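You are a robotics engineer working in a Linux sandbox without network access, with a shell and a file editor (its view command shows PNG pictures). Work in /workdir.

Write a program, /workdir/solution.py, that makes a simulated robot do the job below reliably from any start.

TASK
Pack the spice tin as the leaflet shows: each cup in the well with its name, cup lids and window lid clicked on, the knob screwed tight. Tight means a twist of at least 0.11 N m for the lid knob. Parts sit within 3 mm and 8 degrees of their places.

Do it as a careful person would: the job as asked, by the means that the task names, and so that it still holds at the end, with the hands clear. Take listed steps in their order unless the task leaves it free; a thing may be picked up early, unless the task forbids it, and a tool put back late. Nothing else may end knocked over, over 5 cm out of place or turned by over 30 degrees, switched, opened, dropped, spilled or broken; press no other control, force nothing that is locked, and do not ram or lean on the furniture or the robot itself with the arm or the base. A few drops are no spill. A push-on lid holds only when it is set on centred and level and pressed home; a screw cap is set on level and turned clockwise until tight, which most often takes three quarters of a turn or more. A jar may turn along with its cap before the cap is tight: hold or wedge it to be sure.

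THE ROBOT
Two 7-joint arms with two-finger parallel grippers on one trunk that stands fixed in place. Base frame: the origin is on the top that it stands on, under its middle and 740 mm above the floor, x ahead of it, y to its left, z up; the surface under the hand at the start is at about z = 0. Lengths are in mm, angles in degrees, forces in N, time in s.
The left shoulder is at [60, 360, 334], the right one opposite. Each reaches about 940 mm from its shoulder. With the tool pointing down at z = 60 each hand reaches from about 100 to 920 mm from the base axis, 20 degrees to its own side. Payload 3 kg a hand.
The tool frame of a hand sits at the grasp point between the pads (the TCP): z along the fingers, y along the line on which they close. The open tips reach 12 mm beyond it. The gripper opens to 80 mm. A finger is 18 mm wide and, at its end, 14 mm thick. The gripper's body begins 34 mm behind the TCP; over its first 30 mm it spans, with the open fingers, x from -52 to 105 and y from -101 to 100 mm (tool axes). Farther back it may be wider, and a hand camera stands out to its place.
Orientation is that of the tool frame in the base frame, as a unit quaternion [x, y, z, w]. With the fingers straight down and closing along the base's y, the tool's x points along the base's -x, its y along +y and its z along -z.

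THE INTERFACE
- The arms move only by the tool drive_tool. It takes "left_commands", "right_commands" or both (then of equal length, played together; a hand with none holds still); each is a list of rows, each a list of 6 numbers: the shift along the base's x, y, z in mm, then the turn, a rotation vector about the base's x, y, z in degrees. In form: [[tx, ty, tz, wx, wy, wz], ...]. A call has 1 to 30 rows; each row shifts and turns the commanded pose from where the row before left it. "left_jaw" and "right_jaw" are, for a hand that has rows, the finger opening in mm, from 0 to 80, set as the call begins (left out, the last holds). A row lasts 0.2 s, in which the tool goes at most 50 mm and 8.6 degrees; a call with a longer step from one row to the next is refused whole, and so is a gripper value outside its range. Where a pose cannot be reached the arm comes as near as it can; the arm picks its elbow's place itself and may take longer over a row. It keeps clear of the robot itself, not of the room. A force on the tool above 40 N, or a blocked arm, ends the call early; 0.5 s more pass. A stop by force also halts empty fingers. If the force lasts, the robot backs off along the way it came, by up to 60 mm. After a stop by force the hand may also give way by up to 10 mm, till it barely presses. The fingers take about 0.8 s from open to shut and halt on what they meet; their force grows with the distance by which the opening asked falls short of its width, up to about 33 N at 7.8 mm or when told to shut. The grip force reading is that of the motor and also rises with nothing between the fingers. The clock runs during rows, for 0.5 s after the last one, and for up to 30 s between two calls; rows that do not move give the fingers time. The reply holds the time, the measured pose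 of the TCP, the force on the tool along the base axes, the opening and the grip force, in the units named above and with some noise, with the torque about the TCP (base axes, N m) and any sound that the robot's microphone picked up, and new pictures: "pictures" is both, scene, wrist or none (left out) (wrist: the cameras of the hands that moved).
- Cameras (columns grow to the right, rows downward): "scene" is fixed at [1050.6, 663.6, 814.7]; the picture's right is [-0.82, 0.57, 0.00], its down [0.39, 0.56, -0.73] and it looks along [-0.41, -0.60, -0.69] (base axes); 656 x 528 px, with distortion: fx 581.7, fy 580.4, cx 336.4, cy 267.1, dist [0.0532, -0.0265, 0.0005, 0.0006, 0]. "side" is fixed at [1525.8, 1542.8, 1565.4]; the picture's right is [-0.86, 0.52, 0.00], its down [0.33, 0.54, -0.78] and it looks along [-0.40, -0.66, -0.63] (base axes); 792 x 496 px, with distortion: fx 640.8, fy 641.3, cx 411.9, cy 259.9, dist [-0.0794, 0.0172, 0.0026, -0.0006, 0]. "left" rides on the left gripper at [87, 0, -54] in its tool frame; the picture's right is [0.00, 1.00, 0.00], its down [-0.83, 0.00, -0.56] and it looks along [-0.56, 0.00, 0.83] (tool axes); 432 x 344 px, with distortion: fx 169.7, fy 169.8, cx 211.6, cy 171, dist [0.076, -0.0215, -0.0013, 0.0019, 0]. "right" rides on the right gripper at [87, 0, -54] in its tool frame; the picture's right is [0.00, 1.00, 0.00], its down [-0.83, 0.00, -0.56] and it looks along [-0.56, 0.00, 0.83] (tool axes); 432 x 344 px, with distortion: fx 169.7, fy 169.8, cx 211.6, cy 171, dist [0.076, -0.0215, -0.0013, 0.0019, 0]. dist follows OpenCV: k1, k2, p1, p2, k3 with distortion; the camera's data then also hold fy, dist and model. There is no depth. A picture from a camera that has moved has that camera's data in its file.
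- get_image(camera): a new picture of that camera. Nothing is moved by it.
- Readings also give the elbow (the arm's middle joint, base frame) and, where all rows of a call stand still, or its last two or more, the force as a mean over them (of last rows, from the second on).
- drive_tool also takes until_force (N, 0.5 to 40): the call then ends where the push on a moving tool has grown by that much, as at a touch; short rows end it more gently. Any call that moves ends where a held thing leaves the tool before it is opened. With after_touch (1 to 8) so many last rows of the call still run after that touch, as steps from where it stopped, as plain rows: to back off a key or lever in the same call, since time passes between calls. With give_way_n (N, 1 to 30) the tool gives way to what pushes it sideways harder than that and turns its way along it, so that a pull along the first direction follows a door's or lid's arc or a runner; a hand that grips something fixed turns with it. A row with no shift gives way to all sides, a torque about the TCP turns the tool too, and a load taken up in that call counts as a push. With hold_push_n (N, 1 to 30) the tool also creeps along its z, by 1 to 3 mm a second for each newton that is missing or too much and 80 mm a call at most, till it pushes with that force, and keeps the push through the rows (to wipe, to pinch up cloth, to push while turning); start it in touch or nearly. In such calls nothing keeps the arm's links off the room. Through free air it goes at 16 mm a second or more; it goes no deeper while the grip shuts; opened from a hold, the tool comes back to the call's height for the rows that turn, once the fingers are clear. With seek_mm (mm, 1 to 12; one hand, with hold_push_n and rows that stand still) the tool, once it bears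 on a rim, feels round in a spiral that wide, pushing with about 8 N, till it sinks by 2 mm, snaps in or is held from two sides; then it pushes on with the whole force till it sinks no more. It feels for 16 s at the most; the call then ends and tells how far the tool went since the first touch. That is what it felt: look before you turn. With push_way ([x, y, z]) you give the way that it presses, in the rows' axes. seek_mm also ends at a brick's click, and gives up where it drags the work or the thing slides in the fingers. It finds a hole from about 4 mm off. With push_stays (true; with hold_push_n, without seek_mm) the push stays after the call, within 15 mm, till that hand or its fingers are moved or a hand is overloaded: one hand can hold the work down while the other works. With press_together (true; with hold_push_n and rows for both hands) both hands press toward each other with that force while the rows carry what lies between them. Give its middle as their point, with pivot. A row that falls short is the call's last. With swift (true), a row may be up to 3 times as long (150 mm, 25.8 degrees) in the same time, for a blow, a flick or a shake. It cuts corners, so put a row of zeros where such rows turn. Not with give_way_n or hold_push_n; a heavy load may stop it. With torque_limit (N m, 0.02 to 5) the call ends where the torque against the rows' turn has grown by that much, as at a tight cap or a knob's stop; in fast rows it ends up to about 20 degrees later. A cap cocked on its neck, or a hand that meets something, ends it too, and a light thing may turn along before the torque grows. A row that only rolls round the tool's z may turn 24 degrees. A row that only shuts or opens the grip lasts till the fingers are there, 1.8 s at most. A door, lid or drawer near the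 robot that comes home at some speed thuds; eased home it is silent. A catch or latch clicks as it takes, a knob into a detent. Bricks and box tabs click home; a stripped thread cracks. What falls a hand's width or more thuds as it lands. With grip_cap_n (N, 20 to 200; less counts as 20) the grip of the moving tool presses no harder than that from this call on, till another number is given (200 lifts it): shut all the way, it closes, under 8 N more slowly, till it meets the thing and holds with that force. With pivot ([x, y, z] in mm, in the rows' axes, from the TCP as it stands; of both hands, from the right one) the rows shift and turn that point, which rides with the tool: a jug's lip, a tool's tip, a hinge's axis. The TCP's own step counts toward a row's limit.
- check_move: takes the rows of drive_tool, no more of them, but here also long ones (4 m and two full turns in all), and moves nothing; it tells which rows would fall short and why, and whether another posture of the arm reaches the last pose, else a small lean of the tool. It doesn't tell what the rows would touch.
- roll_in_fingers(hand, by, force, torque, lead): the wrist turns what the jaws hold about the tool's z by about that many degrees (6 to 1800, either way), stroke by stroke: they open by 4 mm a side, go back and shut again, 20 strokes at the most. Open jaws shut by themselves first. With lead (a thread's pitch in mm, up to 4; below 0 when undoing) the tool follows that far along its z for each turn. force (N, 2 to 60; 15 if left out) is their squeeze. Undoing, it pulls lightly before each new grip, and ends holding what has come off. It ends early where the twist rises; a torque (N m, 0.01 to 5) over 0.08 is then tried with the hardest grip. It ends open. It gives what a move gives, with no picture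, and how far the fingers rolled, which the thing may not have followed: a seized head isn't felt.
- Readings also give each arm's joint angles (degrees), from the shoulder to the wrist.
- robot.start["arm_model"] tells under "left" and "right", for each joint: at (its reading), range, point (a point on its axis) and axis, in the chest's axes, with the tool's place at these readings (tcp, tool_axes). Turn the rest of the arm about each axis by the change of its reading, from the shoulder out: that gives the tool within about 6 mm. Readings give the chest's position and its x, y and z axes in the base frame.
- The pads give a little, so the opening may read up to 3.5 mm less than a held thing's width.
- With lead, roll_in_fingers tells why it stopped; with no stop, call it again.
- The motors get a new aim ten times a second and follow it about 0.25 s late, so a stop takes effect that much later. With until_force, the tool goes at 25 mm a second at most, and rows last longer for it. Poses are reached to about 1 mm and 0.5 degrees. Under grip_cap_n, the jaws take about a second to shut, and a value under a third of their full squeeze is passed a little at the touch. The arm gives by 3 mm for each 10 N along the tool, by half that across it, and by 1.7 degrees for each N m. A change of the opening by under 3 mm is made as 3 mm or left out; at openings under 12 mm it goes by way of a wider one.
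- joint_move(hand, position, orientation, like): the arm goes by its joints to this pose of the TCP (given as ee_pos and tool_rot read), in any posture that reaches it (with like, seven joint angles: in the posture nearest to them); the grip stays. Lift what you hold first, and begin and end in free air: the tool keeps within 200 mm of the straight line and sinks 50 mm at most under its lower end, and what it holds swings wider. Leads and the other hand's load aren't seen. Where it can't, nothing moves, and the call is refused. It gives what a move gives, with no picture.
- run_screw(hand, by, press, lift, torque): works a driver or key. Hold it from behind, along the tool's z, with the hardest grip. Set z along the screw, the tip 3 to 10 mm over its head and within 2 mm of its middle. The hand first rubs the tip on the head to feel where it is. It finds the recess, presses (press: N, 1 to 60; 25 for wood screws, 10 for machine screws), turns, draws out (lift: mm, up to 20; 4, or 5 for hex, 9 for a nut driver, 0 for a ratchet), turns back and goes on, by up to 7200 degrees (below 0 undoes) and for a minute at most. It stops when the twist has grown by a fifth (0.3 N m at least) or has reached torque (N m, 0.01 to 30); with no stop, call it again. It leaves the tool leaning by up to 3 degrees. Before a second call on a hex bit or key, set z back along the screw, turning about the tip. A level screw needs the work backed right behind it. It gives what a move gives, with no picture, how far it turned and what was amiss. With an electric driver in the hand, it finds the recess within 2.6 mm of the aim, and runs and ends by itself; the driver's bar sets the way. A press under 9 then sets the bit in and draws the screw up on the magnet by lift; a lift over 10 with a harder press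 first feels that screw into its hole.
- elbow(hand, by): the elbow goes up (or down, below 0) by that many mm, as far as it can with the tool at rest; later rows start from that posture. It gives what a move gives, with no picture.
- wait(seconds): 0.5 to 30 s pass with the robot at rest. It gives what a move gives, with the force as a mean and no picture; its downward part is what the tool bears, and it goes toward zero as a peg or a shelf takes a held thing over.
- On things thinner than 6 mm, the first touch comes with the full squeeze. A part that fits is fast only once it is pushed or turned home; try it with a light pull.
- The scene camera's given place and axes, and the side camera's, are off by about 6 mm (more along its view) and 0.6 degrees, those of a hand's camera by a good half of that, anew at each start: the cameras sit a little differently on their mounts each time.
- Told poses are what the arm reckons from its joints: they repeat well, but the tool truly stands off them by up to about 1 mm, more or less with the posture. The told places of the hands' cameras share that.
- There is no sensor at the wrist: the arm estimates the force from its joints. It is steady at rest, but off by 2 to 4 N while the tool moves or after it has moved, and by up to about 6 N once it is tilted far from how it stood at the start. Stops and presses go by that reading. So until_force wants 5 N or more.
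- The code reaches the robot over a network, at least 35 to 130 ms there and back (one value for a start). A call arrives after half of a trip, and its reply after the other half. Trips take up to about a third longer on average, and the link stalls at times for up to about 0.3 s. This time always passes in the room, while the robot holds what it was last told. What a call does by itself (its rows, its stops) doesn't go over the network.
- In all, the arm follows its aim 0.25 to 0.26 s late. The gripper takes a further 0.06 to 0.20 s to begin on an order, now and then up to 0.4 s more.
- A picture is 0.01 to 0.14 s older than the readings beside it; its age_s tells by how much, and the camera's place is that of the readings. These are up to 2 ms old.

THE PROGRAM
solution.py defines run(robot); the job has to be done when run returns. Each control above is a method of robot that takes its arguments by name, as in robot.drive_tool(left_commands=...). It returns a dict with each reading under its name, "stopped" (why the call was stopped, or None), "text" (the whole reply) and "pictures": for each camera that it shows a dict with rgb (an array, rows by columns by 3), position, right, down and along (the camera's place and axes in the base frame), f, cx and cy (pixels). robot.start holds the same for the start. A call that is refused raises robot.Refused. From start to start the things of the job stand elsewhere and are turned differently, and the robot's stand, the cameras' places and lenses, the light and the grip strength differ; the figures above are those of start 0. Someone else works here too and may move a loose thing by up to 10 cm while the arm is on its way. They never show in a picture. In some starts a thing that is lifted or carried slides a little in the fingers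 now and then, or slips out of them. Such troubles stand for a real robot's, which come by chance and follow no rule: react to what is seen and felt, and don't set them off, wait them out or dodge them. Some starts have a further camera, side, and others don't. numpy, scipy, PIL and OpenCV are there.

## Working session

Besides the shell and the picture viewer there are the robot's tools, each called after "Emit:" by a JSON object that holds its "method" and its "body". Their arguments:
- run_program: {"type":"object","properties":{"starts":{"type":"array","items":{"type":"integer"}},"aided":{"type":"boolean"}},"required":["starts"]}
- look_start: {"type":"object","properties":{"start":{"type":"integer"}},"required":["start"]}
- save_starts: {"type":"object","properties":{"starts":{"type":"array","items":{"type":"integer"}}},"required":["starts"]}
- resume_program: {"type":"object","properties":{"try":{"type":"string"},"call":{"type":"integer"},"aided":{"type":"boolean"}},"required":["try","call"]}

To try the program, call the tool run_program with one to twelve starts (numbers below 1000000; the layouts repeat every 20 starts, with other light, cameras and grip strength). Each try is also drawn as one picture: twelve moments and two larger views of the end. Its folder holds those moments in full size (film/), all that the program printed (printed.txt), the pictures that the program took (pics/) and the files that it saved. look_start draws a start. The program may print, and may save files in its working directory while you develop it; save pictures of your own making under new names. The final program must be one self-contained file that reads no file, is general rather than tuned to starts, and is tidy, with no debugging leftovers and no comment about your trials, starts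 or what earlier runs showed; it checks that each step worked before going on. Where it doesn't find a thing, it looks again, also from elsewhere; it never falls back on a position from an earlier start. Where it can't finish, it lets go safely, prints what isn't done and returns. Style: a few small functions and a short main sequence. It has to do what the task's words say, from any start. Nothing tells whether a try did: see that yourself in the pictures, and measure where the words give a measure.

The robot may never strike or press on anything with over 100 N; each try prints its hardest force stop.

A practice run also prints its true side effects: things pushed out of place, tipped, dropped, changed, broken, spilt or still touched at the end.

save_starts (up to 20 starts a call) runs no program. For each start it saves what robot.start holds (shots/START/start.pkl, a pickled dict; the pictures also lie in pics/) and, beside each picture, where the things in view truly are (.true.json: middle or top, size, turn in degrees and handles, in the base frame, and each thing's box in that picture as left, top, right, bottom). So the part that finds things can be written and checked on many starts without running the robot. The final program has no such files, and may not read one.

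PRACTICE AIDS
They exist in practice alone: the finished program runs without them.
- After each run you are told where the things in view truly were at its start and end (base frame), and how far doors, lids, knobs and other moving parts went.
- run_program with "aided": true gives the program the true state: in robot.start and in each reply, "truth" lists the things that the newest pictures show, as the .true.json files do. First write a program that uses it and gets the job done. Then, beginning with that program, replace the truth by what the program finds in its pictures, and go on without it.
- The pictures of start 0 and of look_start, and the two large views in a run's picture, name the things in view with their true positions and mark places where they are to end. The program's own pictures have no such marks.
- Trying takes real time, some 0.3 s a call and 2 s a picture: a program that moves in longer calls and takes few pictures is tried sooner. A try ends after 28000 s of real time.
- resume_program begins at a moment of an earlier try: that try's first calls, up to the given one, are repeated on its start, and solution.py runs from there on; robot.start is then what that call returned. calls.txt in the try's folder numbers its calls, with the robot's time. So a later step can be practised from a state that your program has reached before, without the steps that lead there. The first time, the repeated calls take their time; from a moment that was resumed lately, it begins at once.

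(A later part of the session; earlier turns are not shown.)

```bash
cd /workdir && cat src/d_arm.py src/e_bench.py
```

```text
# ---------------------------------------------------------------- the arms

TRAVEL, LOW_CARRY, REACH, WRIST_RANGE = 135.0, 45.0, (272.0, 788.0), (-105.0, 195.0)
LEANS = (-48, -30, -15, 0, 25, 40, 50, 58)  # with which the hand takes and sets down what has tipped over
CAMERA, STILL = np.array([87.0, 0.0, -54.0]), [0.0] * 6


def hand_pose(position, yaw, lean=0.0):
    """The fingers point down and the camera is on the side away from yaw; a lean lifts the camera."""
    matrix = pose(position, yaw)
    matrix[:3, :3] = matrix[:3, :3] @ Rotation.from_euler("y", 180 + lean, degrees=True).as_matrix()
    return matrix


def hand_yaw(tool):
    return heading(tool[:, 1]) - 90


def wrist_point(tool):
    return tool[:2, 3] - 210 * tool[:2, 2]


def hand_points(opening):
    """Points on the fingers, the gripper's body, the camera and the wrist, in the tool's axes."""
    fingers = [(x, side * (opening / 2 + y), z) for x in (-9, 9) for side in (-1, 1)
               for y, z in ((0, 12.5), (14, 12.5), (14, 2), (20, -8), (26, -20))]
    body = [(side * x, y, z) for y in np.linspace(-102, 102, 13) for side in (-1, 1)
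            for x, z in ((21, -34), (31, -52), (31, -78), (31, -104))]
    fittings = [(x, y, z) for y in (-22, 0, 22)
                for x, z in ((-52, -45), (-52, -70), (40, -62), (60, -62), (77, -53), (95, -49), (112, -62))]
    wrist = [(*(52 * along(yaw)), z) for yaw in range(0, 360, 45) for z in (-110, -150, -190)]
    return np.array(fingers + body + fittings + wrist)


def lowest_level(lean):
    """The least height of the TCP at which a leaning hand is clear of the table."""
    return 2.5 - carry(hand_pose([0, 0, 0], 0, lean), hand_points(60))[:, 2].min()


class Arm:
    def __init__(self, robot, name):
        self.robot, self.name, self.side = robot, name, 1 if name == "left" else -1
        self.shoulder = np.array([60.0, 360.0 * self.side])
        self.border = 130.0  # how far it may reach across the middle while the other arm is parked
        self.mount, self.sounds = np.zeros(6), ""
        self.held, self.grip = None, None
        self.read(robot.start)

    def read(self, reply):
        self.tool = pose(reply[self.name + "_ee_pos"])
        self.tool[:3, :3] = Rotation.from_quat(reply[self.name + "_tool_rot"]).as_matrix()
        self.opening, self.push = reply[self.name + "_opening"], reply[self.name + "_contact_force"][2]
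        self.stopped = reply.get("stopped") or ""
        self.sounds += str(reply.get("heard") or "")

    def look(self):
        picture = self.robot.get_image(camera=self.name)["pictures"][self.name]
        return View(picture, self.tool, self.opening, self.mount)

    def bearing(self, tool):
        return heading(tool[:2, 3] - self.shoulder)

    def wrist(self, tool):
        """The hand's turn against the line from the shoulder, counted as the last joint runs."""
        return wrap(self.side * (self.bearing(tool) - hand_yaw(tool)) - 45) + 45

    def upright(self, position, wrist):
        return hand_pose(position, self.bearing(pose(position)) - self.side * wrist)

    def reaches(self, tool):
        distance, wrist = np.linalg.norm(wrist_point(tool) - self.shoulder), self.wrist(tool)
        return (REACH[0] + 25 * (wrist > 130) < distance < REACH[1] and WRIST_RANGE[0] < wrist < WRIST_RANGE[1]
                and self.side * tool[1, 3] > -self.border)

    def strain(self, tool):
        """A cost that grows with the reach, the wrist's turn, and the turn from where the hand is."""
        return (np.linalg.norm(tool[:2, 3] - self.shoulder) / 10 + abs(self.wrist(tool) - 20) / 15
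                + abs(wrap(hand_yaw(tool) - hand_yaw(self.tool))) / 36)

    def rows(self, start, goal, step):
        """Rows from one pose to another that turn the way round which the wrist allows."""
        turn = self.bearing(goal) - self.bearing(start) - self.side * (self.wrist(goal) - self.wrist(start))
        first, last = (Rotation.from_matrix(end[:3, :3]) for end in (start, goal))
        tipping = (Rotation.from_euler("z", -turn, degrees=True) * last * first.inv()).as_rotvec(degrees=True)
        shift = goal[:3, 3] - start[:3, 3]
        count = int(max(np.linalg.norm(shift) / step, np.hypot(turn, np.linalg.norm(tipping)) / 8)) + 1
        shares = np.linspace(0, 1, count + 1)
        turns = (Rotation.from_euler("z", turn * shares, degrees=True)
                 * Rotation.from_rotvec(np.outer(shares, tipping), degrees=True))
        return np.c_[np.tile(shift / count, (count, 1)), (turns[1:] * turns[:-1].inv()).as_rotvec(degrees=True)].tolist()

    def drive(self, rows, jaw=None, **options):
        """Plays the rows till they end or are stopped; notices when the hand has lost its load."""
        if jaw is not None:
            options[self.name + "_jaw"] = float(jaw)
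        for start in range(0, len(rows), 30):
            self.read(self.robot.drive_tool(**{self.name + "_commands": rows[start:start + 30]}, **options))
            if self.held and ("left the tool" in self.stopped or self.opening < self.held.kind.width / 2):
                thing, self.held = self.held, None
                thing.pose = self.tool @ self.grip
                trace('SLIP', thing.name, self.tool[:3, 3], self.sounds[-12:])  #DBG
                raise Astray(self, thing)
            if self.stopped:
                break

    def go(self, *goals, step=None, within=3.0, rest=0, jaw=None):
        """Moves through free air by these poses, and makes up for what is missing at the last."""
        step = step or (22 if self.held else 40)
        for _ in range(4):
            path = [self.tool, *goals]
            self.drive(sum((self.rows(*leg, step) for leg in zip(path, path[1:])), []) + [STILL] * rest, jaw)
            if self.stopped:
                raise OutOfReach(f"the {self.name} arm was stopped on its way")
            goals, miss = goals[-1:], np.linalg.norm(self.tool[:3, 3] - goals[-1][:3, 3])
            if miss < within:
                return
        if miss > 3:
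            raise OutOfReach(f"the {self.name} arm does not get to its place")

    def rise(self, z):
        if self.tool[2, 3] < z - 3:
            self.go(raised(self.tool, z), step=12 if self.held else 20, within=15)

    def low_level(self):
        """The tool's height at which the held thing just passes over what lies on the table."""
        return LOW_CARRY + self.tool[2, 3] - (self.tool @ self.grip)[2, 3]

    def berth(self, goal):
        """How far from the tin's wall the tool has to stay to carry the held thing low to a goal."""
        return max(self.held.kind.radius, 105 if max(tilt_of(self.tool), tilt_of(goal)) > 10 else 42) + 15

    def feel_to(self, z, step):
        """Moves the tool to a height, or till it meets resistance; returns how far above that height it is."""
        self.drive(self.rows(self.tool, raised(self.tool, z), step), until_force=7.0)
        return self.tool[2, 3] - z

    def shut_on(self, thing, width):
        """Shuts the fingers on a thing; tells whether they hold it, and opens them again if not."""
        opening = self.opening
        self.drive([STILL], jaw=0)
        trace('  width', self.opening)  #DBG
        if self.stopped or abs(self.opening - width) > 3:
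            self.drive([STILL] * 3, jaw=min(opening, 80))
            return False
        self.held = thing
        return True

    def pull_free(self):
        """Lifts the held thing a little; if it holds fast, lets it go where it was."""
        start, kind = self.tool[2, 3], self.held.kind
        if self.feel_to(start + 20, step=3) < -4:
            self.feel_to(start, step=3)
            self.let_go(kind.opening)
            raise Trouble(f"the {kind.name} is stuck where it does not belong")

    def roll(self, by, torque):
        """Turns the knob in the fingers along its thread; returns how far they rolled."""
        reply = self.robot.roll_in_fingers(hand=self.name, by=by, force=20, torque=torque, lead=np.sign(by) * KNOB_PITCH)
        self.read(reply)
        return reply["fingers rolled"]

    def ease(self):
        if self.push > 3:
            self.drive([[0, 0, (self.push - 1) / 2.8, 0, 0, 0]])

    def let_go(self, opening):
        self.ease()
        self.held = None
        self.drive([STILL] * 3, jaw=opening)


# ---------------------------------------------------------------- what stands where

class Bench:
    """The two arms and what they have seen: the tin, what is packed in it, and the loose things."""

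    def __init__(self, robot):
        self.arms = self.left, self.right = Arm(robot, "left"), Arm(robot, "right")
        self.tin, self.packed, self.middle = None, {}, 0.0
        self.things, self.overviews, self.tried = [], [], []

    def filled(self):
        return [name for name in SPICES if name in self.packed]

    def note_packed(self, key, kind, where):
        self.packed[key] = Thing(kind, key, np.linalg.inv(self.tin) @ where)

    def home(self, arm):
        return hand_pose([470, arm.side * max(360, arm.side * self.middle + 380), 330], 0)

    def park(self, arm):
        if np.abs(arm.tool - self.home(arm)).max() > 15:
            self.travel(arm, self.home(arm))

    def other(self, arm):
        return self.right if arm is self.left else self.left

    def use(self, arm):
        self.park(self.other(arm))
        arm.border = abs(self.home(self.other(arm))[1, 3]) - 230
        return arm

    def inward(self, point):
        """The nearest point that is well away from the leaflet and the table's ends."""
        return np.clip(point, [460, self.middle - 420], [900, self.middle + 420])

    def in_the_open(self, point):
        return (self.inward(point) == point).all()

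    def travel(self, arm, goal, **options):
        """Goes above the things to a pose, and turns the hand only well away from the table's borders."""
        path = [arm.tool, goal]
        if apart(*path) > 60 or abs(arm.wrist(goal) - arm.wrist(arm.tool)) > 25:
            path[1:1] = [nudged(end, [*(self.inward(end[:2, 3]) - end[:2, 3]), 0]) for end in path]
        way = np.vstack([np.linspace(start[:2, 3], end[:2, 3], 20) for start, end in zip(path, path[1:])])
        low = arm.held and self.beside_tin(way, arm.berth(goal)).all()
        level = arm.low_level() if low else TRAVEL + 15 * ("window lid" in self.packed)
        arm.rise(level)
        arm.go(*[raised(end, max(end[2, 3], level)) for end in path[1:]], within=8, **options)

    def beside_tin(self, points, margin):
        return np.linalg.norm(points - self.tin[:2, 3], axis=-1) > TIN_RADIUS + margin

    def bring(self, arm, goal):
        """Carries the held thing toward a pose over the tin, low and over bare table as far as it can."""
        size = arm.held.kind.radius
        spots = np.array([(x, self.middle + y) for x in range(480, 721, 20) for y in range(-400, 401, 20)])
        low, high = (np.linspace(np.tile(end[:2, 3], (len(spots), 1)), spots, 30) for end in (arm.tool, goal))
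        cost = np.where(self.beside_tin(low, arm.berth(goal) + 5).all(0), 0, np.inf)
        for way, weight in ((low, 1), (high, 2)):
            risky = ~self.beside_tin(way, size)
            for thing in self.things:
                risky |= np.linalg.norm(way - thing.pose[:2, 3], axis=-1) < thing.kind.radius + size
            cost += np.linalg.norm(way[-1] - way[0], axis=1) * (weight + 6 * risky.mean(0))
        stop = arm.upright([*spots[cost.argmin()], 0], arm.wrist(goal))
        if size < 50 and cost.min() < np.inf and arm.reaches(stop):
            self.travel(arm, stop)

    def look_from(self, arm, tool, **options):
        self.travel(arm, tool, rest=2, **options)
        return arm.look()

    def notice(self, view):
        """Brings the list of loose things up to date with a picture; returns those that it shows."""
        view.hide(drum(self.tin, TIN_RADIUS + 2, TIN_RIM + 3))
        found = [thing for thing in find_things(view, self.things) if apart(thing.pose, self.tin) > TIN_RADIUS]

        def gone(thing):
            plain = view.shows(drum(thing.pose, min(thing.kind.radius, 60), thing.kind.height)).all()
            return plain and view.slant(thing.pose[:3, 3]) < 0.75 or any(
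                apart(thing.pose, other.pose) < 25 and other.score > thing.score - 0.15 for other in found)

        self.things = distinct([thing for thing in self.things if not gone(thing)] + found)
        return [thing for thing in found if thing in self.things]

    def overview(self, arm, outward=False):
        """Pictures of the table on this arm's side of the tin, ahead or toward the table's end."""
        if outward:
            stations = [(x, y, 230, -85, 0) for x, y in ((620, 170), (620, 340), (620, 480), (400, 480), (400, 300))]
        else:
            stations = [(620, y, 215, 0, 0) for y in (100, 290, 480)] + [(440, y, 225, 0, 20) for y in (480, 270)]
        for x, y, z, wrist, lean in stations:
            position = [x, self.middle + arm.side * y, z]
            tool = arm.upright(position, wrist) if outward else hand_pose(position, 0, lean)
            yield self.look_from(self.use(arm), tool, jaw=80)

    def survey(self, arm, outward=False):
        for view in self.overview(arm, outward):
            self.overviews.append(view)
            self.notice(view)
        trace('survey', [(t.name, t.pose[:2, 3].round(), round(float(t.score), 2)) for t in self.things])  #DBG

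    def recall(self, name):
        """The loose thing of this name that is next to take; looks over the table again if none is known."""
        for arm, outward in [(arm, outward) for outward in (False, True) for arm in self.arms[::-1]] + [(None, None)]:
            known = [thing for thing in self.things if thing.name == name]
            if known:
                best = max(thing.score for thing in known)
                return min((thing for thing in known if thing.score > best - 0.12),
                           key=lambda thing: apart(thing.pose, self.tin))
            if arm:
                self.survey(arm, outward)
        raise Trouble(f"no {name} is to be seen on the table")

    def off_table(self, points):
        return np.min([view.off_table(points) for view in self.overviews], axis=0)

    def clearance(self, tool, opening, taken=None):
        """How far the hand at this pose stays from the tin's wall and from all parts but one."""
        points = carry(tool, hand_points(opening))
        outward = np.linalg.norm(points[:, :2] - self.tin[:2, 3], axis=1) - TIN_RADIUS
        gaps = [np.maximum(outward - 1 if self.beside_tin(tool[:2, 3], 0) else -outward - 3, points[:, 2] - TIN_RIM)]
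        parts = [(thing.kind, thing.pose) for thing in self.things if thing is not taken]
        for kind, where in parts + [(thing.kind, self.tin @ thing.pose) for thing in self.packed.values()]:
            for x, y, radius, height in kind.body * int(apart(where, tool) < 250):
                offset = points - carry(where, np.array([x, y, height]))
                gaps.append(np.maximum(np.linalg.norm(offset[:, :2], axis=1) - radius, offset[:, 2]))
        return np.min(gaps)

    def hidden(self, tool, thing):
        """Whether the tin's wall stands between the camera of a hand at this pose and a thing beside it."""
        sight = np.linspace(carry(tool, CAMERA), thing.pose[:3, 3] + [0, 0, thing.kind.height / 2], 30)
        return self.beside_tin(sight[-1, :2], 0) and (~self.beside_tin(sight[:, :2], 0) & (sight[:, 2] < TIN_RIM + 8)).any()

    def intrusion(self, tool):
        """How far the hand at this pose stands out toward the leaflet or beyond the table's ends."""
        points = carry(tool, hand_points(60))
        points = points[(points[:, 0] < 420) | (np.abs(points[:, 1] - self.middle) > 480)]
        points[:, 0] = np.minimum(points[:, 0], 560)
        return self.off_table(points).max() if len(points) else 0.0

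    def tin_outline(self, view, tin):
        """The edges that the tin shows from above, with what is packed in it so far."""
        def shown(key):
            return moved(self.packed[key].kind.tops[0], self.packed[key].pose)

        if "window lid" in self.packed:
            return shown("window lid")
        if "inner lid" in self.packed:
            inside = [shown("inner lid")]
        else:
            inside = [shown(name + " lid" if name + " lid" in self.packed else name) for name in self.filled()]
            inside.append(label_outline(view, tin, self.filled()))
        return np.vstack([TIN_OUTLINE, seen_inside(view, tin, np.vstack(inside))])

    def tin_guesses(self, view):
        """Groups of poses that the tin may have, the likeliest first."""
        yield around(self.tin, 3)
        if "inner lid" not in self.packed and (guess := find_open_tin(view, self.filled())) is not None:
            yield around(guess, 3)
        rings = ((107.7, 84.7), WINDOW_SEAT + 14.7) if "window lid" in self.packed else ((105.2,), TIN_RIM)
        for _, middle in find_rings(view, *rings, least=0.3)[:2]:
            yield [pose(middle, yaw_of(self.tin) + turn) for turn in sorted(range(-28, 29, 4), key=abs)]

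    def track(self, view):
        """Finds the tin in a picture, where it was or elsewhere; tells whether it did."""
        spreads = (5, 5, 0, 0, 0, 3 * ("window lid" not in self.packed))
        fits = []
        for guesses in self.tin_guesses(view):
            fits += [fit([view], self.tin_outline(view, guess), guess, spreads) for guess in guesses]
            tin, quality = max(fits, key=lambda result: result[1])
            if quality > 0.55:
                break
        trace('  track', tin[:2, 3], round(yaw_of(tin), 1), round(quality, 2), 'first', round(fits[0][1], 2), round(apart(fits[0][0], tin), 1))  #DBG
        if quality > 0.45:
            self.tin = tin
        return quality > 0.45


def find_tin(bench, arm):
    """Looks for the empty tin, first in the middle of the table and then beside it."""
    for x, y in ((540, -40), (640, -40), (540, 200), (540, -200), (440, 0)):
        tin = find_open_tin(bench.look_from(arm, hand_pose([x, y, 290], 0, 10), jaw=80))
        if tin is not None:
            return tin
    raise Trouble("the tin is not to be seen")


def true_up(bench, arm):
    """Learns the error of this arm's camera mount from the labels in the empty tin."""
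    for attempt in range(3):
        if bench.tin is None or attempt:
            bench.tin = find_tin(bench, bench.use(arm))
            bench.middle = bench.middle or bench.tin[1, 3]
        bench.use(arm)
        views = []
        for wrist, z in ((-90, 135), (-25, 190), (45, 108), (115, 190), (180, 108)):
            tool = arm.upright([*bench.tin[:2, 3], z], wrist)
            views.append(bench.look_from(arm, nudged(tool, [*(35 * along(hand_yaw(tool))), 0]), jaw=80))
        try:
            arm.mount, bench.tin = calibrate(views)
            return
        except Trouble:
            continue
    raise Trouble(f"the {arm.name} camera could not be trued up on the tin's labels")
```

```bash
cd /workdir && sed -n 1,330p src/f_steps.py
```

```text
# ---------------------------------------------------------------- taking and putting down

@dataclass
class Step:
    """One part to be packed."""
    key: str        # what it is called once it is in
    kind: Kind
    wanted: str     # the name of the loose thing
    base: str       # the packed part that it rests on, or None for the tin itself
    seat: np.ndarray  # its pose on that base
    entry: float    # the height over the seat at which it may first touch


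@dataclass
class Grip:
    arm: Arm
    tool: np.ndarray
    opening: float
    width: float
    plain: bool     # whether the part can be packed as it is held
    blame: int = 12  # what it counts against a like grip that this one was tried


def seat_pose(bench, step):
    return bench.tin @ (bench.packed[step.base].pose if step.base else np.eye(4)) @ step.seat


def seat_turns(bench, step, seat):
    """The turns about its seat's axis with which a part may go in, the best first."""
    if step.kind is SCOOP:
        return [0]
    if step.kind is INNER_LID:
        return [0, 180]
    if apart(seat, bench.tin) < 30:
        return sorted(range(0, 360, 60), key=lambda turn: abs(wrap(yaw_of(seat) + turn)))
    outward = heading(seat[:2, 3] - bench.tin[:2, 3]) - yaw_of(seat)
    return [outward + turn for turn in ((0, 180) if step.kind is CUP else (0, 25, -25, 180))]


def setting_pose(bench, step, arm, grip, seat):
    """The pose of the tool that holds the part on its seat, or None where this arm cannot."""
    for turn in seat_turns(bench, step, seat):
        tool = seat @ pose([0, 0], turn) @ np.linalg.inv(grip)
        if arm.reaches(tool):
            return tool
    return None


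def grip_choices(thing):
    """Ways to take a thing: the tool's pose, the opening before and after, and how awkward it is."""
    kind = thing.kind
    ways = [(kind.grip, turn, kind.opening, kind.width, 0) for turn in range(0, 360, 180 if kind is SCOOP else 10)]
    if kind is SCOOP:
        ways += [((15, 0, kind.grip[2]), half + askew, 30 + 0.6 * abs(askew), kind.width, 10 + abs(askew))
                 for half in (0, 180) for askew in (0, -15, 15, -25, 25, -35, 35, -43, 43)]
        ways += [((0, 0, kind.grip[2]), turn, 80, 75, 60) for turn in (90, 270)]
    for point, turn, opening, width, awkward in ways:
        for lean, rise in [(0, 0), (25, 2.5)] + [(0, 2.5), (0, 5)] * int(thing.pose[2, 3] > 2):
            tool = hand_pose(carry(thing.pose, np.array(point)) + [0, 0, rise], yaw_of(thing.pose) + turn, lean)
            crooked = np.degrees(abs(tool[:3, 1] @ thing.pose[:3, 2]))
            if crooked < 12:
                yield tool, opening, width, awkward + (lean or 6 * rise) + 2 * round(crooked)


def held_pose(thing, tool):
    """A thing's pose in the axes of the tool once the fingers have shut on it and turned it their way."""
    askew, where = hand_yaw(tool) - yaw_of(thing.pose), thing.pose
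    if thing.kind.round:
        where = where @ pose([0, 0], askew)
    elif thing.kind is SCOOP:
        where = pose(tool[:2, 3], wrap(askew, 90)) @ pose(-tool[:2, 3]) @ where
    held = np.linalg.inv(tool) @ where
    held = nudged(np.eye(4), [0, 0, 0, np.degrees(np.arctan(held[1, 2] / held[2, 2])), 0, 0]) @ held
    return nudged(held, [0, -held[1, 3], 0])


def choose_grip(bench, step, thing, tried=()):
    """The grip that keeps the hand clear of everything, needs no second one if it can, and was not tried."""
    best, seat = (np.inf, None), seat_pose(bench, step)
    for tool, opening, width, awkward in grip_choices(thing):
        arms = [arm for arm in bench.arms if arm.reaches(tool)]
        clearance = bench.clearance(tool, opening, thing) if arms else 0
        if clearance < 2.5:
            continue
        cost = awkward + 4 * bench.intrusion(tool) - 3 * min(clearance, 15)
        cost += 20 * bench.hidden(nudged(tool, [0, 0, 20]), thing)
        for arm in arms:
            plain = not awkward and setting_pose(bench, step, arm, held_pose(thing, tool), seat) is not None
            blame = sum(old.blame for old in tried if old.arm is arm and abs(arm.wrist(old.tool) - arm.wrist(tool)) < 25)
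            best = min(best, (cost + arm.strain(tool) + blame + 70 * (not plain), Grip(arm, tool, opening, width, plain)),
                       key=lambda choice: choice[0])
    if best[1] is None:
        raise Trouble(f"no hand can get at the {thing.kind.name}")
    return best[1]


def take(bench, thing, grip):
    """Comes down to a thing, looks once more and shuts the fingers; tells whether they hold it."""
    arm, kind = grip.arm, thing.kind
    above = max(grip.tool[2, 3] + 12, thing.pose[2, 3] + kind.height + 22)
    arm.go(raised(grip.tool, above), step=14, rest=2, jaw=grip.opening)
    where, quality = locate(arm.look(), kind, thing.pose, kind.outlines[-1:])
    trace('  second', (where - thing.pose)[:2, 3], round(wrap(yaw_of(where) - yaw_of(thing.pose)), 1), round(quality, 2))  #DBG
    if bench.hidden(arm.tool, thing):
        where = thing.pose
    elif quality < 0.42:
        return False
    tool, thing.pose = where @ np.linalg.inv(thing.pose) @ grip.tool, where
    arm.go(raised(tool, above), within=0.5)
    short = arm.feel_to(tool[2, 3], step=3.5)
    trace('  take', thing.name, tool[:3, 3], 'short', round(short, 1), arm.tool[:3, 3])  #DBG
    if short > 2:
        return False
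    arm.grip = held_pose(thing, arm.tool)
    return arm.shut_on(thing, grip.width)


def free_spots(bench, arm):
    """Places on the table, near and roomy ones first, where the held thing is out of the way and easy to take."""
    size = arm.held.kind.radius
    nearest, margin = (560, 100) if arm.held.kind is KNOB else (440, size + 25)

    def room(spot):
        return min([apart(spot, thing.pose) - thing.kind.radius - size for thing in bench.things] + [45])

    def free(spot):
        return room(spot) > 20 and apart(spot, bench.tin) > 235 and not bench.off_table(drum(spot, margin, 0)).any()

    spots = [pose([x, bench.middle + y]) for x in range(nearest, 730, 20) for y in range(-460, 461, 20)]
    return sorted(filter(free, spots), key=lambda spot: apart(spot, arm.tool) + apart(spot, bench.tin) - 10 * room(spot))


def put_aside(bench, arm, step=None):
    """Sets the held thing down on the table; with a step, so that one hand can pack it from there."""
    thing, seat = arm.held, step and seat_pose(bench, step)
    for spot in free_spots(bench, arm):
        where = pose(spot[:2, 3], yaw_of(seat if step and thing.kind is SCOOP else arm.tool @ arm.grip))
        tools = [where @ pose([0, 0], turn) @ np.linalg.inv(arm.grip) for turn in sorted(range(-160, 181, 20), key=abs)]
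        tools = [tool for tool in tools if arm.reaches(tool) and bench.clearance(tool, 80) > 8
                 and bench.intrusion(tool) < 10 and (tilt_of(tool) < 10 or bench.in_the_open(wrist_point(tool)))]
        if not tools or step and not choose_grip(bench, step, Thing(thing.kind, "", tools[0] @ arm.grip)).plain:
            continue
        trace('  aside', tools[0][:3, 3])  #DBG
        bench.travel(arm, tools[0])
        if arm.feel_to(tools[0][2, 3] - 3, step=4) < 11:
            arm.let_go(min(80, arm.opening + 14))
            bench.things.append(Thing(thing.kind, thing.name, tools[0] @ arm.grip))
            return
    raise Trouble(f"there is no free place for the {thing.kind.name}")


def fetch(bench, step):
    """Finds the step's part, looks at it again from close by and takes it; returns the arm that holds it."""
    for _ in range(12):
        thing = bench.recall(step.wanted)
        first = choose_grip(bench, step, thing, bench.tried)
        bench.tried.append(first)
        arm = bench.use(first.arm)
        view = bench.look_from(arm, raised(first.tool, step.kind.hover), jaw=80)
        seen = [other for other in bench.notice(view) if other.name == thing.name and apart(other.pose, thing.pose) < 15]
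        trace(' fetch', step.key, arm.name, 'yaw', round(hand_yaw(first.tool)), 'plain', first.plain, thing.pose[:2, 3], [(t.pose[:2, 3], round(float(t.score), 2)) for t in seen])  #DBG
        if not seen:
            bench.things = [other for other in bench.things if other is not thing]
            bench.notice(bench.look_from(arm, raised(arm.tool, 230)))
            continue
        thing = seen[0]
        grip = choose_grip(bench, step, thing, bench.tried[:-1])
        if grip.arm is not arm or abs(arm.wrist(grip.tool) - arm.wrist(first.tool)) > 35:
            continue
        arm.go(raised(grip.tool, arm.tool[2, 3]), jaw=grip.opening)
        if take(bench, thing, grip):
            bench.things.remove(thing)
            if grip.plain:
                return arm
            put_aside(bench, arm, step)
    raise Trouble(f"the {step.kind.name} could not be taken")


# ---------------------------------------------------------------- packing

def check_hold(arm, view):
    """Measures how the part lies in the fingers now, and hides it in the view; tells whether it was seen."""
    kind, expected = arm.held.kind, arm.tool @ arm.grip
    how = (3, 0.1, 0.7, 0, 1, 0), (2.5, 1.5, 1, 0.6)
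    where, quality = fit([view], kind.outlines[-1], expected, *how)
    if quality < 0.55:
        slides = [expected @ pose([x, 0, z]) for z in (0, -3) for x in (0, -4, 4)]
        where, quality = best_fit([view], kind.outlines[-1:], slides, *how)
    slid = np.linalg.norm((where - expected)[:3, 3]) > 2
    trace('  hold', (np.linalg.inv(expected) @ where)[:3, 3], 'tilt', round(tilt_of(where), 1), round(quality, 2))  #DBG
    if quality > (0.5 if slid else 0.65):
        arm.grip = np.linalg.inv(arm.tool) @ where
    where = arm.tool @ arm.grip
    if kind.radius < 50:
        view.hide(drum(where, kind.radius + 1, kind.height) if kind is not SCOOP else
                  carry(where, np.array([(x, y, z) for x in (-39, 39) for y in (-10, 10) for z in (0, 14)])))
    else:
        for yaw in range(0, 360, 15):
            view.hide(carry(where, np.array([[*(radius * along(yaw + turn)), z] for radius in kind.rings[0]
                                             for turn in (-8, 8) for z in (-1, kind.rings[1] + 1)])))
    return quality > (0.5 if slid else 0.3)


def find_base(bench, step, view):
    """Measures anew the packed part that the step's part rests on."""
    if step.base:
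        base = bench.packed[step.base]
        spreads = (2, 2, 0, 0, 0, 2 * (not base.kind.round))
        where, quality = best_fit([view], base.kind.tops, [bench.tin @ base.pose], spreads, (1, 0.8, 0.6))
        trace('  base', (np.linalg.inv(bench.tin) @ where - base.pose)[:2, 3], round(quality, 2))  #DBG
        if quality > 0.4:
            bench.note_packed(step.base, base.kind, where)


def aim(bench, step, arm):
    """Holds the part over its seat and measures both; returns the tool's pose that seats it, or None."""
    hold_seen = False
    for height in (0, 0, 80, 0, 160, 0):
        tool = setting_pose(bench, step, arm, arm.grip, seat_pose(bench, step))
        if tool is None:
            break
        if arm.tool[2, 3] < arm.low_level() and bench.beside_tin(arm.tool[:2, 3], 0):
            bench.bring(arm, tool)
        view = bench.look_from(arm, raised(tool, step.kind.hover + height))
        hold_seen |= check_hold(arm, view)
        if bench.track(view) and hold_seen:
            find_base(bench, step, view)
            tool = setting_pose(bench, step, arm, arm.grip, seat_pose(bench, step))
            if tool is not None and not height and apart(tool, arm.tool) < 10:
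                return tool
    return None


def set_in(arm, step, tool):
    """Lowers the part onto its seat; tells whether it got down there."""
    lowest = BODY_OVER_RIM if step.kind is CUP else 0
    arm.go(raised(tool, arm.tool[2, 3]))
    if arm.feel_to(tool[2, 3] + step.entry, step=5) > 3:
        return False
    arm.go(nudged(tool, [0, 0, step.entry]), within=0.4)
    trace('  entry', arm.tool[:3, 3] - tool[:3, 3])  #DBG
    arm.sounds = ""
    arm.feel_to(max(tool[2, 3] - 4, lowest), step=1.4)
    gap = arm.tool[2, 3] - max(tool[2, 3], lowest)
    trace('  set', tool[:3, 3], 'gap', round(gap, 1), arm.tool[:3, 3], arm.push, arm.sounds)  #DBG
    return gap < (2 if step.kind is CUP else 3.2)


def press_home(arm):
    """Pushes in small steps till the lid is heard to snap; tells whether it did."""
    for _ in range(14):
        if "snap" in arm.sounds or "click" in arm.sounds:
            return True
        if arm.push > 31:
            break
        arm.drive([[0, 0, -1.5, 0, 0, 0]])
        trace('   press', arm.tool[:3, 3], arm.push, arm.sounds)  #DBG
    return False


def screw_tight(arm):
    """Turns the knob clockwise till a fresh grip turns it no more; takes it off if it jams early or runs free."""
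    arm.ease()
    knob, arm.held, turned = arm.held, None, 0.0
    for _ in range(6):
        gained = arm.roll(720, KNOB_TWIST)
        turned += gained
        trace('   roll', turned, arm.tool[:3, 3], arm.stopped)  #DBG
        tight = "rose to the torque" in arm.stopped and gained < 30
        if tight and turned > KNOB_THREAD / 2:
            return True
        if tight or turned > 2 * KNOB_THREAD:
            break
    arm.roll(-min(turned, KNOB_THREAD) - 360, 2 * KNOB_TWIST)
    if not arm.shut_on(knob, KNOB.width):
        raise Astray(arm, knob)
    arm.pull_free()
    return False


def look_round(bench, arm, spot, heights):
    """Pictures of a spot from several sides, the first one with the hand turned as it is."""
    first = arm.wrist(arm.tool)
    way = -70 if first > 45 else 70
    tools = [arm.upright([*spot, z], first + way * turn) for turn, z in zip((0, 1, 2), heights)]
    return [bench.look_from(arm, tool) for tool in tools if arm.reaches(tool)]


def accept(bench, step, views, where, quality):
    """Notes the part as packed if it was seen well and lies on its seat the right way up; tells whether it does."""
    seat, points = seat_pose(bench, step), step.kind.tops[0][:, :3]
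    shift = carry(where, points).mean(0) - carry(seat, points).mean(0)
    rise = np.abs(carry(where, points) - carry(seat, points))[:, 2].max()
    turn = wrap(yaw_of(where) - yaw_of(seat), 360 if step.kind is SCOOP else 180) * (not step.kind.round)
    trace('  inspect', step.key, shift, 'rise', round(rise, 1), 'turn', round(turn, 1), round(quality, 2))  #DBG
    if step.kind is SCOOP: trace('  hollow', [round(float(hollowness([view], where)), 2) for view in views])  #DBG
    if step.kind is SCOOP and hollowness(views, where) < HOLLOW:
        return False
    if quality > 0.45 and rise < 3.2 and np.linalg.norm(shift[:2]) < 3.2 and abs(turn) < 6:
        bench.note_packed(step.key, step.kind, nudged(seat, [*shift[:2], 0, 0, 0, turn]))
    return step.key in bench.packed


def fasten(bench, step, arm):
    """Makes the part fast on its seat and lets it go; tells whether it is packed."""
    thing, kind, seat = arm.held, step.kind, seat_pose(bench, step)
    thing.pose = arm.tool @ arm.grip
    if kind in LOOSE_FITS:
        arm.let_go(arm.opening + (7 if kind is CUP else 11))
        views = look_round(bench, arm, seat[:2, 3], (kind.hover, kind.hover + 10))
        if not accept(bench, step, views, *locate_freely(views, kind, [seat])):
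            raise Astray(arm, thing)
        return True
    if not (screw_tight(arm) if kind is KNOB else press_home(arm)):
        return False
    arm.let_go(kind.width + 12)
    bench.note_packed(step.key, kind, seat)
    return True


def put_in(bench, step, arm):
    """Brings the held part to its seat and makes it fast; if that fails twice, sets it on the table again."""
    for _ in range(2):
        tool = aim(bench, step, arm)
        if tool is None:
            break
        if set_in(arm, step, tool) and fasten(bench, step, arm):
            return
```

```bash
cd /workdir && sed -n 330,610p src/f_steps.py
```

```text
            return
        trace('AGAIN', step.key)  #DBG
    trace('ASIDE', step.key)  #DBG
    put_aside(bench, arm, step)
    if step.kind is KNOB:
        raise Astray(arm, bench.things.pop())


# ---------------------------------------------------------------- what has gone astray

def look_down(bench, arm, near):
    """Pictures of the table near a pose, one after the other from four sides."""
    spot = np.clip(near[:2, 3], [430, bench.middle - 450], [700, bench.middle + 450])
    for wrist, z in ((0, 210), (80, 190), (160, 190), (-80, 190)):
        yield bench.look_from(bench.use(arm), arm.upright([*spot, z], wrist), jaw=80)


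def look_across(bench, arm, spot):
    """Slanting pictures of a spot from all round."""
    views = []
    for wrist in (-90, 0, 90, 180):
        tool = arm.upright(spot[:3, 3] + [0, 0, 125], wrist) @ pose([40, 0])
        tool[:2, 3] = bench.inward(tool[:2, 3])
        if arm.reaches(tool):
            views.append(bench.look_from(bench.use(arm), tool, jaw=80))
    return [view for view in views if view.shows(drum(spot, 20, 20)).all()]


def find_standing(bench, step, arm, thing):
    """The pose of a fallen part that stands on the table, or of a cup lid on its back there; else None."""
    known = [other for other in bench.things if other.name == thing.name]
    for view in look_down(bench, arm, thing.pose):
        report(thing)  #DBG
        for new in bench.notice(view):
            if new.name == thing.name and all(apart(new.pose, other.pose) > 15 for other in known):
                bench.things.remove(new)
                if thing.kind is not SCOOP or hollowness([view], new.pose) > HOLLOW:
                    return either_way_up(view, new.pose) if thing.kind is CUP_LID else new.pose
    return None


def find_aslant(bench, step, arm, thing):
    """The pose of a part that has fallen into the tin or onto another, or None; notes it if it is on its seat."""
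    bench.use(arm).rise(step.kind.hover)
    arm.let_go(80)
    views = look_round(bench, arm, thing.pose[:2, 3], [step.kind.hover + 20] * 3)
    if not views:
        return None
    report(thing)  #DBG
    bench.track(views[0])
    others = [bench.tin @ other.pose for other in bench.packed.values() if other.kind is thing.kind]
    where, quality = search(views, thing.kind, thing.pose, others + [other.pose for other in bench.things])
    trace('FOUND', where[:3, 3], 'tilt', round(tilt_of(where)), round(quality, 2))  #DBG
    if quality < 0.58 or thing.kind is SCOOP and where[2, 3] < 8:
        return None
    if thing.kind in LOOSE_FITS:
        accept(bench, step, views, where, quality)
    return where


def spots_in(bench, view, thing):
    """The places on the table, the window lid or its stud where a picture shows an unknown thing like this part."""
    for other in bench.things:
        view.hide(drum(other.pose, 10 if other.kind is SCOOP else other.kind.radius, other.kind.height))
    floors = [(0, TIN_RADIUS + 5, np.inf)] + [(WINDOW_TOP, 15, TIN_RADIUS), (STUD_FOOT, 0, 10)] * (thing.kind is KNOB)
    for floor, inner, outer in floors:
        for middle in patches(view, thing, floor + thing.kind.height / 2):
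            spot = pose([*middle, floor])
            on_table = (view.off_table(drum(spot, thing.kind.radius + 15, 0)) == 0).mean() > 0.4
            if inner <= apart(spot, bench.tin) < outer and (floor or on_table):
                yield spot, [floor], 20


def resting_places(bench, arm, thing):
    """Where a tipped part may lie: near where it fell, in or on the tin, and all over the table."""
    for view in look_down(bench, arm, thing.pose):
        yield from spots_in(bench, view, thing)
    if thing.kind is CUP:
        yield bench.tin, range(4, 48, 4), 80
    for view in chain(look_down(bench, arm, bench.tin), *(bench.overview(other) for other in bench.arms)):
        yield from spots_in(bench, view, thing)


def find_tipped(bench, step, arm, thing):
    """The pose of a cup, a scoop or the knob, however it lies, or None."""
    tried = []
    for spot, floors, window in resting_places(bench, arm, thing) if thing.kind in RESTING_TILTS else ():
        if all(np.abs(spot - other).max() > 12 for other in tried):
            tried.append(spot)
            nearest = min(bench.arms, key=lambda other: apart(spot, pose(other.shoulder)) - 99 * (other is arm))
            views = look_across(bench, nearest, spot)
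            where, quality = tipped_pose(views, thing, spot[:2, 3], floors, window) if views else (None, 0)
            report(thing)  #DBG
            trace('TIPPED', spot[:3, 3], len(views), where is not None and (carry(where, np.array([0, 0, thing.kind.height / 2])), where[:3, 2]), round(quality, 2))  #DBG
            if quality > 0.28:
                return where
    return None


def find_astray(bench, step, arm, thing, doubtful):
    """The pose of a part that has gone astray; doubtful tells that the last one found gave no grip."""
    if thing.kind is KNOB:
        finders = [find_tipped]
    elif doubtful:
        finders = [find_standing, find_tipped, find_aslant]
    elif bench.beside_tin(thing.pose[:2, 3], 0):
        finders = [find_standing, find_aslant, find_tipped]
    else:
        finders = [find_aslant, find_standing, find_tipped]
    for finder in finders:
        where = finder(bench, step, arm, thing)
        if where is not None:
            return where
    raise Trouble(f"the {thing.kind.name} that went astray is not to be found")


def tipped_holds(thing):
    """The poses of the tool that can hold a tipped part, each with its lean and the width between the fingers."""
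    kind, axis = thing.kind, thing.pose[:3, 2]
    height, back, width = {CUP: (18, 6, CUP.width), CUP_LID: (7, 6, 51), SCOOP: (6.5, 9, 75),
                           KNOB: (-4.5, 0, 17) if axis[2] < -0.9 else (21, 0, KNOB.width)}[kind]
    if kind is SCOOP:
        yaws = yaw_of(thing.pose) + np.array([90, 270])
    else:
        yaws = heading(axis) + np.arange(0, 360, 180 if abs(axis[2]) < 0.9 else 15)
    holds = list(product(yaws, LEANS, [back], [width]))
    if kind is CUP and abs(axis[2]) < 0.2:
        holds += product(yaws + 90, [0], (6, 14, 21), [CUP.height])
    for yaw, lean, back, width in holds:
        tool = hand_pose(carry(thing.pose, np.array([0, 0, height])), yaw, lean) @ pose([0, 0, -back])
        rise = max(lowest_point(kind, thing.pose) + lowest_level(lean) - tool[2, 3], 0)
        if rise < 10:
            yield nudged(tool, [0, 0, rise]), lean, width


def best_set_down(thing, tool, leans):
    """The cost of the lean that sets a part held so down most upright, and the tool's pose over its spot."""
    choices = []
    for lean in leans:
        where = hand_pose([0, 0, 0], 0, lean) @ np.linalg.inv(tool) @ thing.pose
        tilt, height = np.degrees(np.arccos(np.clip(where[2, 2], -1, 1))), -lowest_point(thing.kind, where)
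        drop = max(lowest_level(lean) - height, 0)
        choices.append((2 * max(tilt, 10) + 2 * drop + abs(lean) / 5, hand_pose([0, 0, height + drop], 0, lean)))
    return min(choices, key=lambda choice: choice[0])


def righting_grip(bench, thing):
    """The grip from which leaning the hand best rights a tipped part, and the tool's pose that sets it down."""
    choices, unsure = [], thing.kind is CUP and not bench.beside_tin(thing.pose[:2, 3], 0)
    for tool, lean, width in tipped_holds(thing):
        opening = min(80, width + 14)
        clearance = bench.clearance(tool, opening)
        cost, last = best_set_down(thing, tool, [lean] if unsure else LEANS)
        cost += abs(lean) / 5 + 4 * bench.intrusion(tool) - 5 * min(clearance, 10)
        cost += 300 * (lean != 0 and not bench.in_the_open(wrist_point(tool)))
        cost += sum(5 * old.blame for old in bench.tried if np.abs(old.tool - tool)[:3, :3].max() < 0.3
                    and apart(old.tool, tool) < 5)
        choices += [(cost + arm.strain(tool), Grip(arm, tool, opening, width, False), last)
                    for arm in bench.arms if arm.reaches(tool) and clearance > 1]
    if not choices:
        raise Trouble(f"no hand can get at the fallen {thing.kind.name}")
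    return min(choices, key=lambda choice: choice[0])[1:]


def take_tipped(bench, thing):
    """Tries to take a tipped part; returns the arm, which reckons that it holds it as it is to be set down."""
    grip, last = righting_grip(bench, thing)
    bench.tried.append(grip)
    arm = bench.use(grip.arm)
    trace('  right', arm.name, grip.tool[:3, 3], 'yaw', round(hand_yaw(grip.tool)), 'lean', round(tilt_of(grip.tool)), round(tilt_of(last)), last[2, 3], grip.width)  #DBG
    bench.travel(arm, grip.tool, jaw=grip.opening)
    arm.go(nudged(grip.tool, [0, 0, thing.kind.radius + 20]), step=14, within=0.7)
    arm.grip = np.linalg.inv(last)
    if arm.feel_to(grip.tool[2, 3], step=3.5) < 2:
        arm.shut_on(thing, grip.width)
    return arm


def take_aslant(bench, step, thing):
    """Tries to take a part that lies in the tin or on another; returns the arm."""
    grip = choose_grip(bench, step, thing, bench.tried)
    bench.tried.append(grip)
    bench.travel(bench.use(grip.arm), raised(grip.tool, step.kind.hover + 10), jaw=grip.opening)
    take(bench, thing, grip)
    return grip.arm


def recover(bench, step, arm, thing):
    """Sees to it that a part that has gone astray sits on its seat or stands on the table."""
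    misses = 0
    for _ in range(10):
        thing.pose = find_astray(bench, step, arm, thing, doubtful=misses % 3 == 2)
        upright = thing.pose[2, 2] > 0.7
        if step.key in bench.packed:
            return
        if thing.pose[2, 2] > 0.99 and thing.pose[2, 3] < 3:
            bench.things.append(thing)
            return
        ordinary = upright and thing.kind is not KNOB
        arm = take_aslant(bench, step, thing) if ordinary else take_tipped(bench, thing)
        misses = 0 if arm.held else misses + 1
        if arm.held:
            if thing.kind is KNOB and upright and thing.pose[2, 3] > WINDOW_TOP + 5 and fasten(bench, step, arm):
                return
            arm.pull_free()
            put_aside(bench, arm, step if ordinary else None)
            thing = bench.things.pop()
    raise Trouble(f"the {thing.kind.name} that went astray could not be stood up")


# ---------------------------------------------------------------- the job

def pack(bench, step):
    """Packs the step's part, with new tries where something goes wrong."""
    astray, hindrances, bench.tried = None, 0, []
    for _ in range(12):
        try:
            if astray:
                recover(bench, step, astray.arm, astray.thing)
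                astray = None
            for arm in bench.arms:
                if arm.held:
                    put_aside(bench, arm, step)
            if step.key not in bench.packed:
                put_in(bench, step, fetch(bench, step))
            if step.key in bench.packed:
                return
        except Astray as event:
            astray = event
        except OutOfReach as trouble:
            hindrances += 1
            if hindrances > 3:
                raise
            print(f"Trying another way, as {trouble}.")
            for grip in bench.tried[-1:]:
                grip.blame = 1000
    raise Trouble(f"the {step.kind.name} does not go into its place")


def leaflet():
    """The steps in the order of the leaflet."""
    steps = [Step(name, CUP, name, None, well_pose(np.eye(4), name), 12) for name in SPICES]
    steps += [Step(name + " lid", CUP_LID, "cup lid", name, pose([0, 0, CUP_LID_SEAT]), 9) for name in SPICES]
    steps += [Step("inner lid", INNER_LID, "inner lid", None, pose([0, 0, TIN_LEDGE]), 28)]
    steps += [Step(name + " scoop", SCOOP, "scoop", "inner lid", pose([0, side * CRADLE_OFFSET, INNER_PLATE]), 9)
              for name, side in (("first", -1), ("second", 1))]
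    steps += [Step("window lid", WINDOW_LID, "window lid", None, pose([0, 0, WINDOW_SEAT]), 14)]
    return steps + [Step("knob", KNOB, "knob", "window lid", pose([0, 0, KNOB_START]), 14)]


def clear_away(bench):
    """Sets down what a hand still holds and takes both hands away."""
    for arm in sorted(bench.arms, key=lambda arm: arm.tool[2, 3]):
        try:
            if arm.held:
                put_aside(bench, arm)
            bench.park(arm)
        except (Trouble, arm.robot.Refused) as trouble:
            print("While clearing away:", trouble)


def run(robot):
    bench, steps = Bench(robot), leaflet()
    try:
        for arm in bench.arms:
            true_up(bench, arm)
            bench.survey(arm)
        for step in steps:
            pack(bench, step)
    except (Trouble, robot.Refused) as trouble:
        print(f"Stopped: {trouble}.")
        print("Not done:", ", ".join(step.key for step in steps if step.key not in bench.packed))
    clear_away(bench)
```

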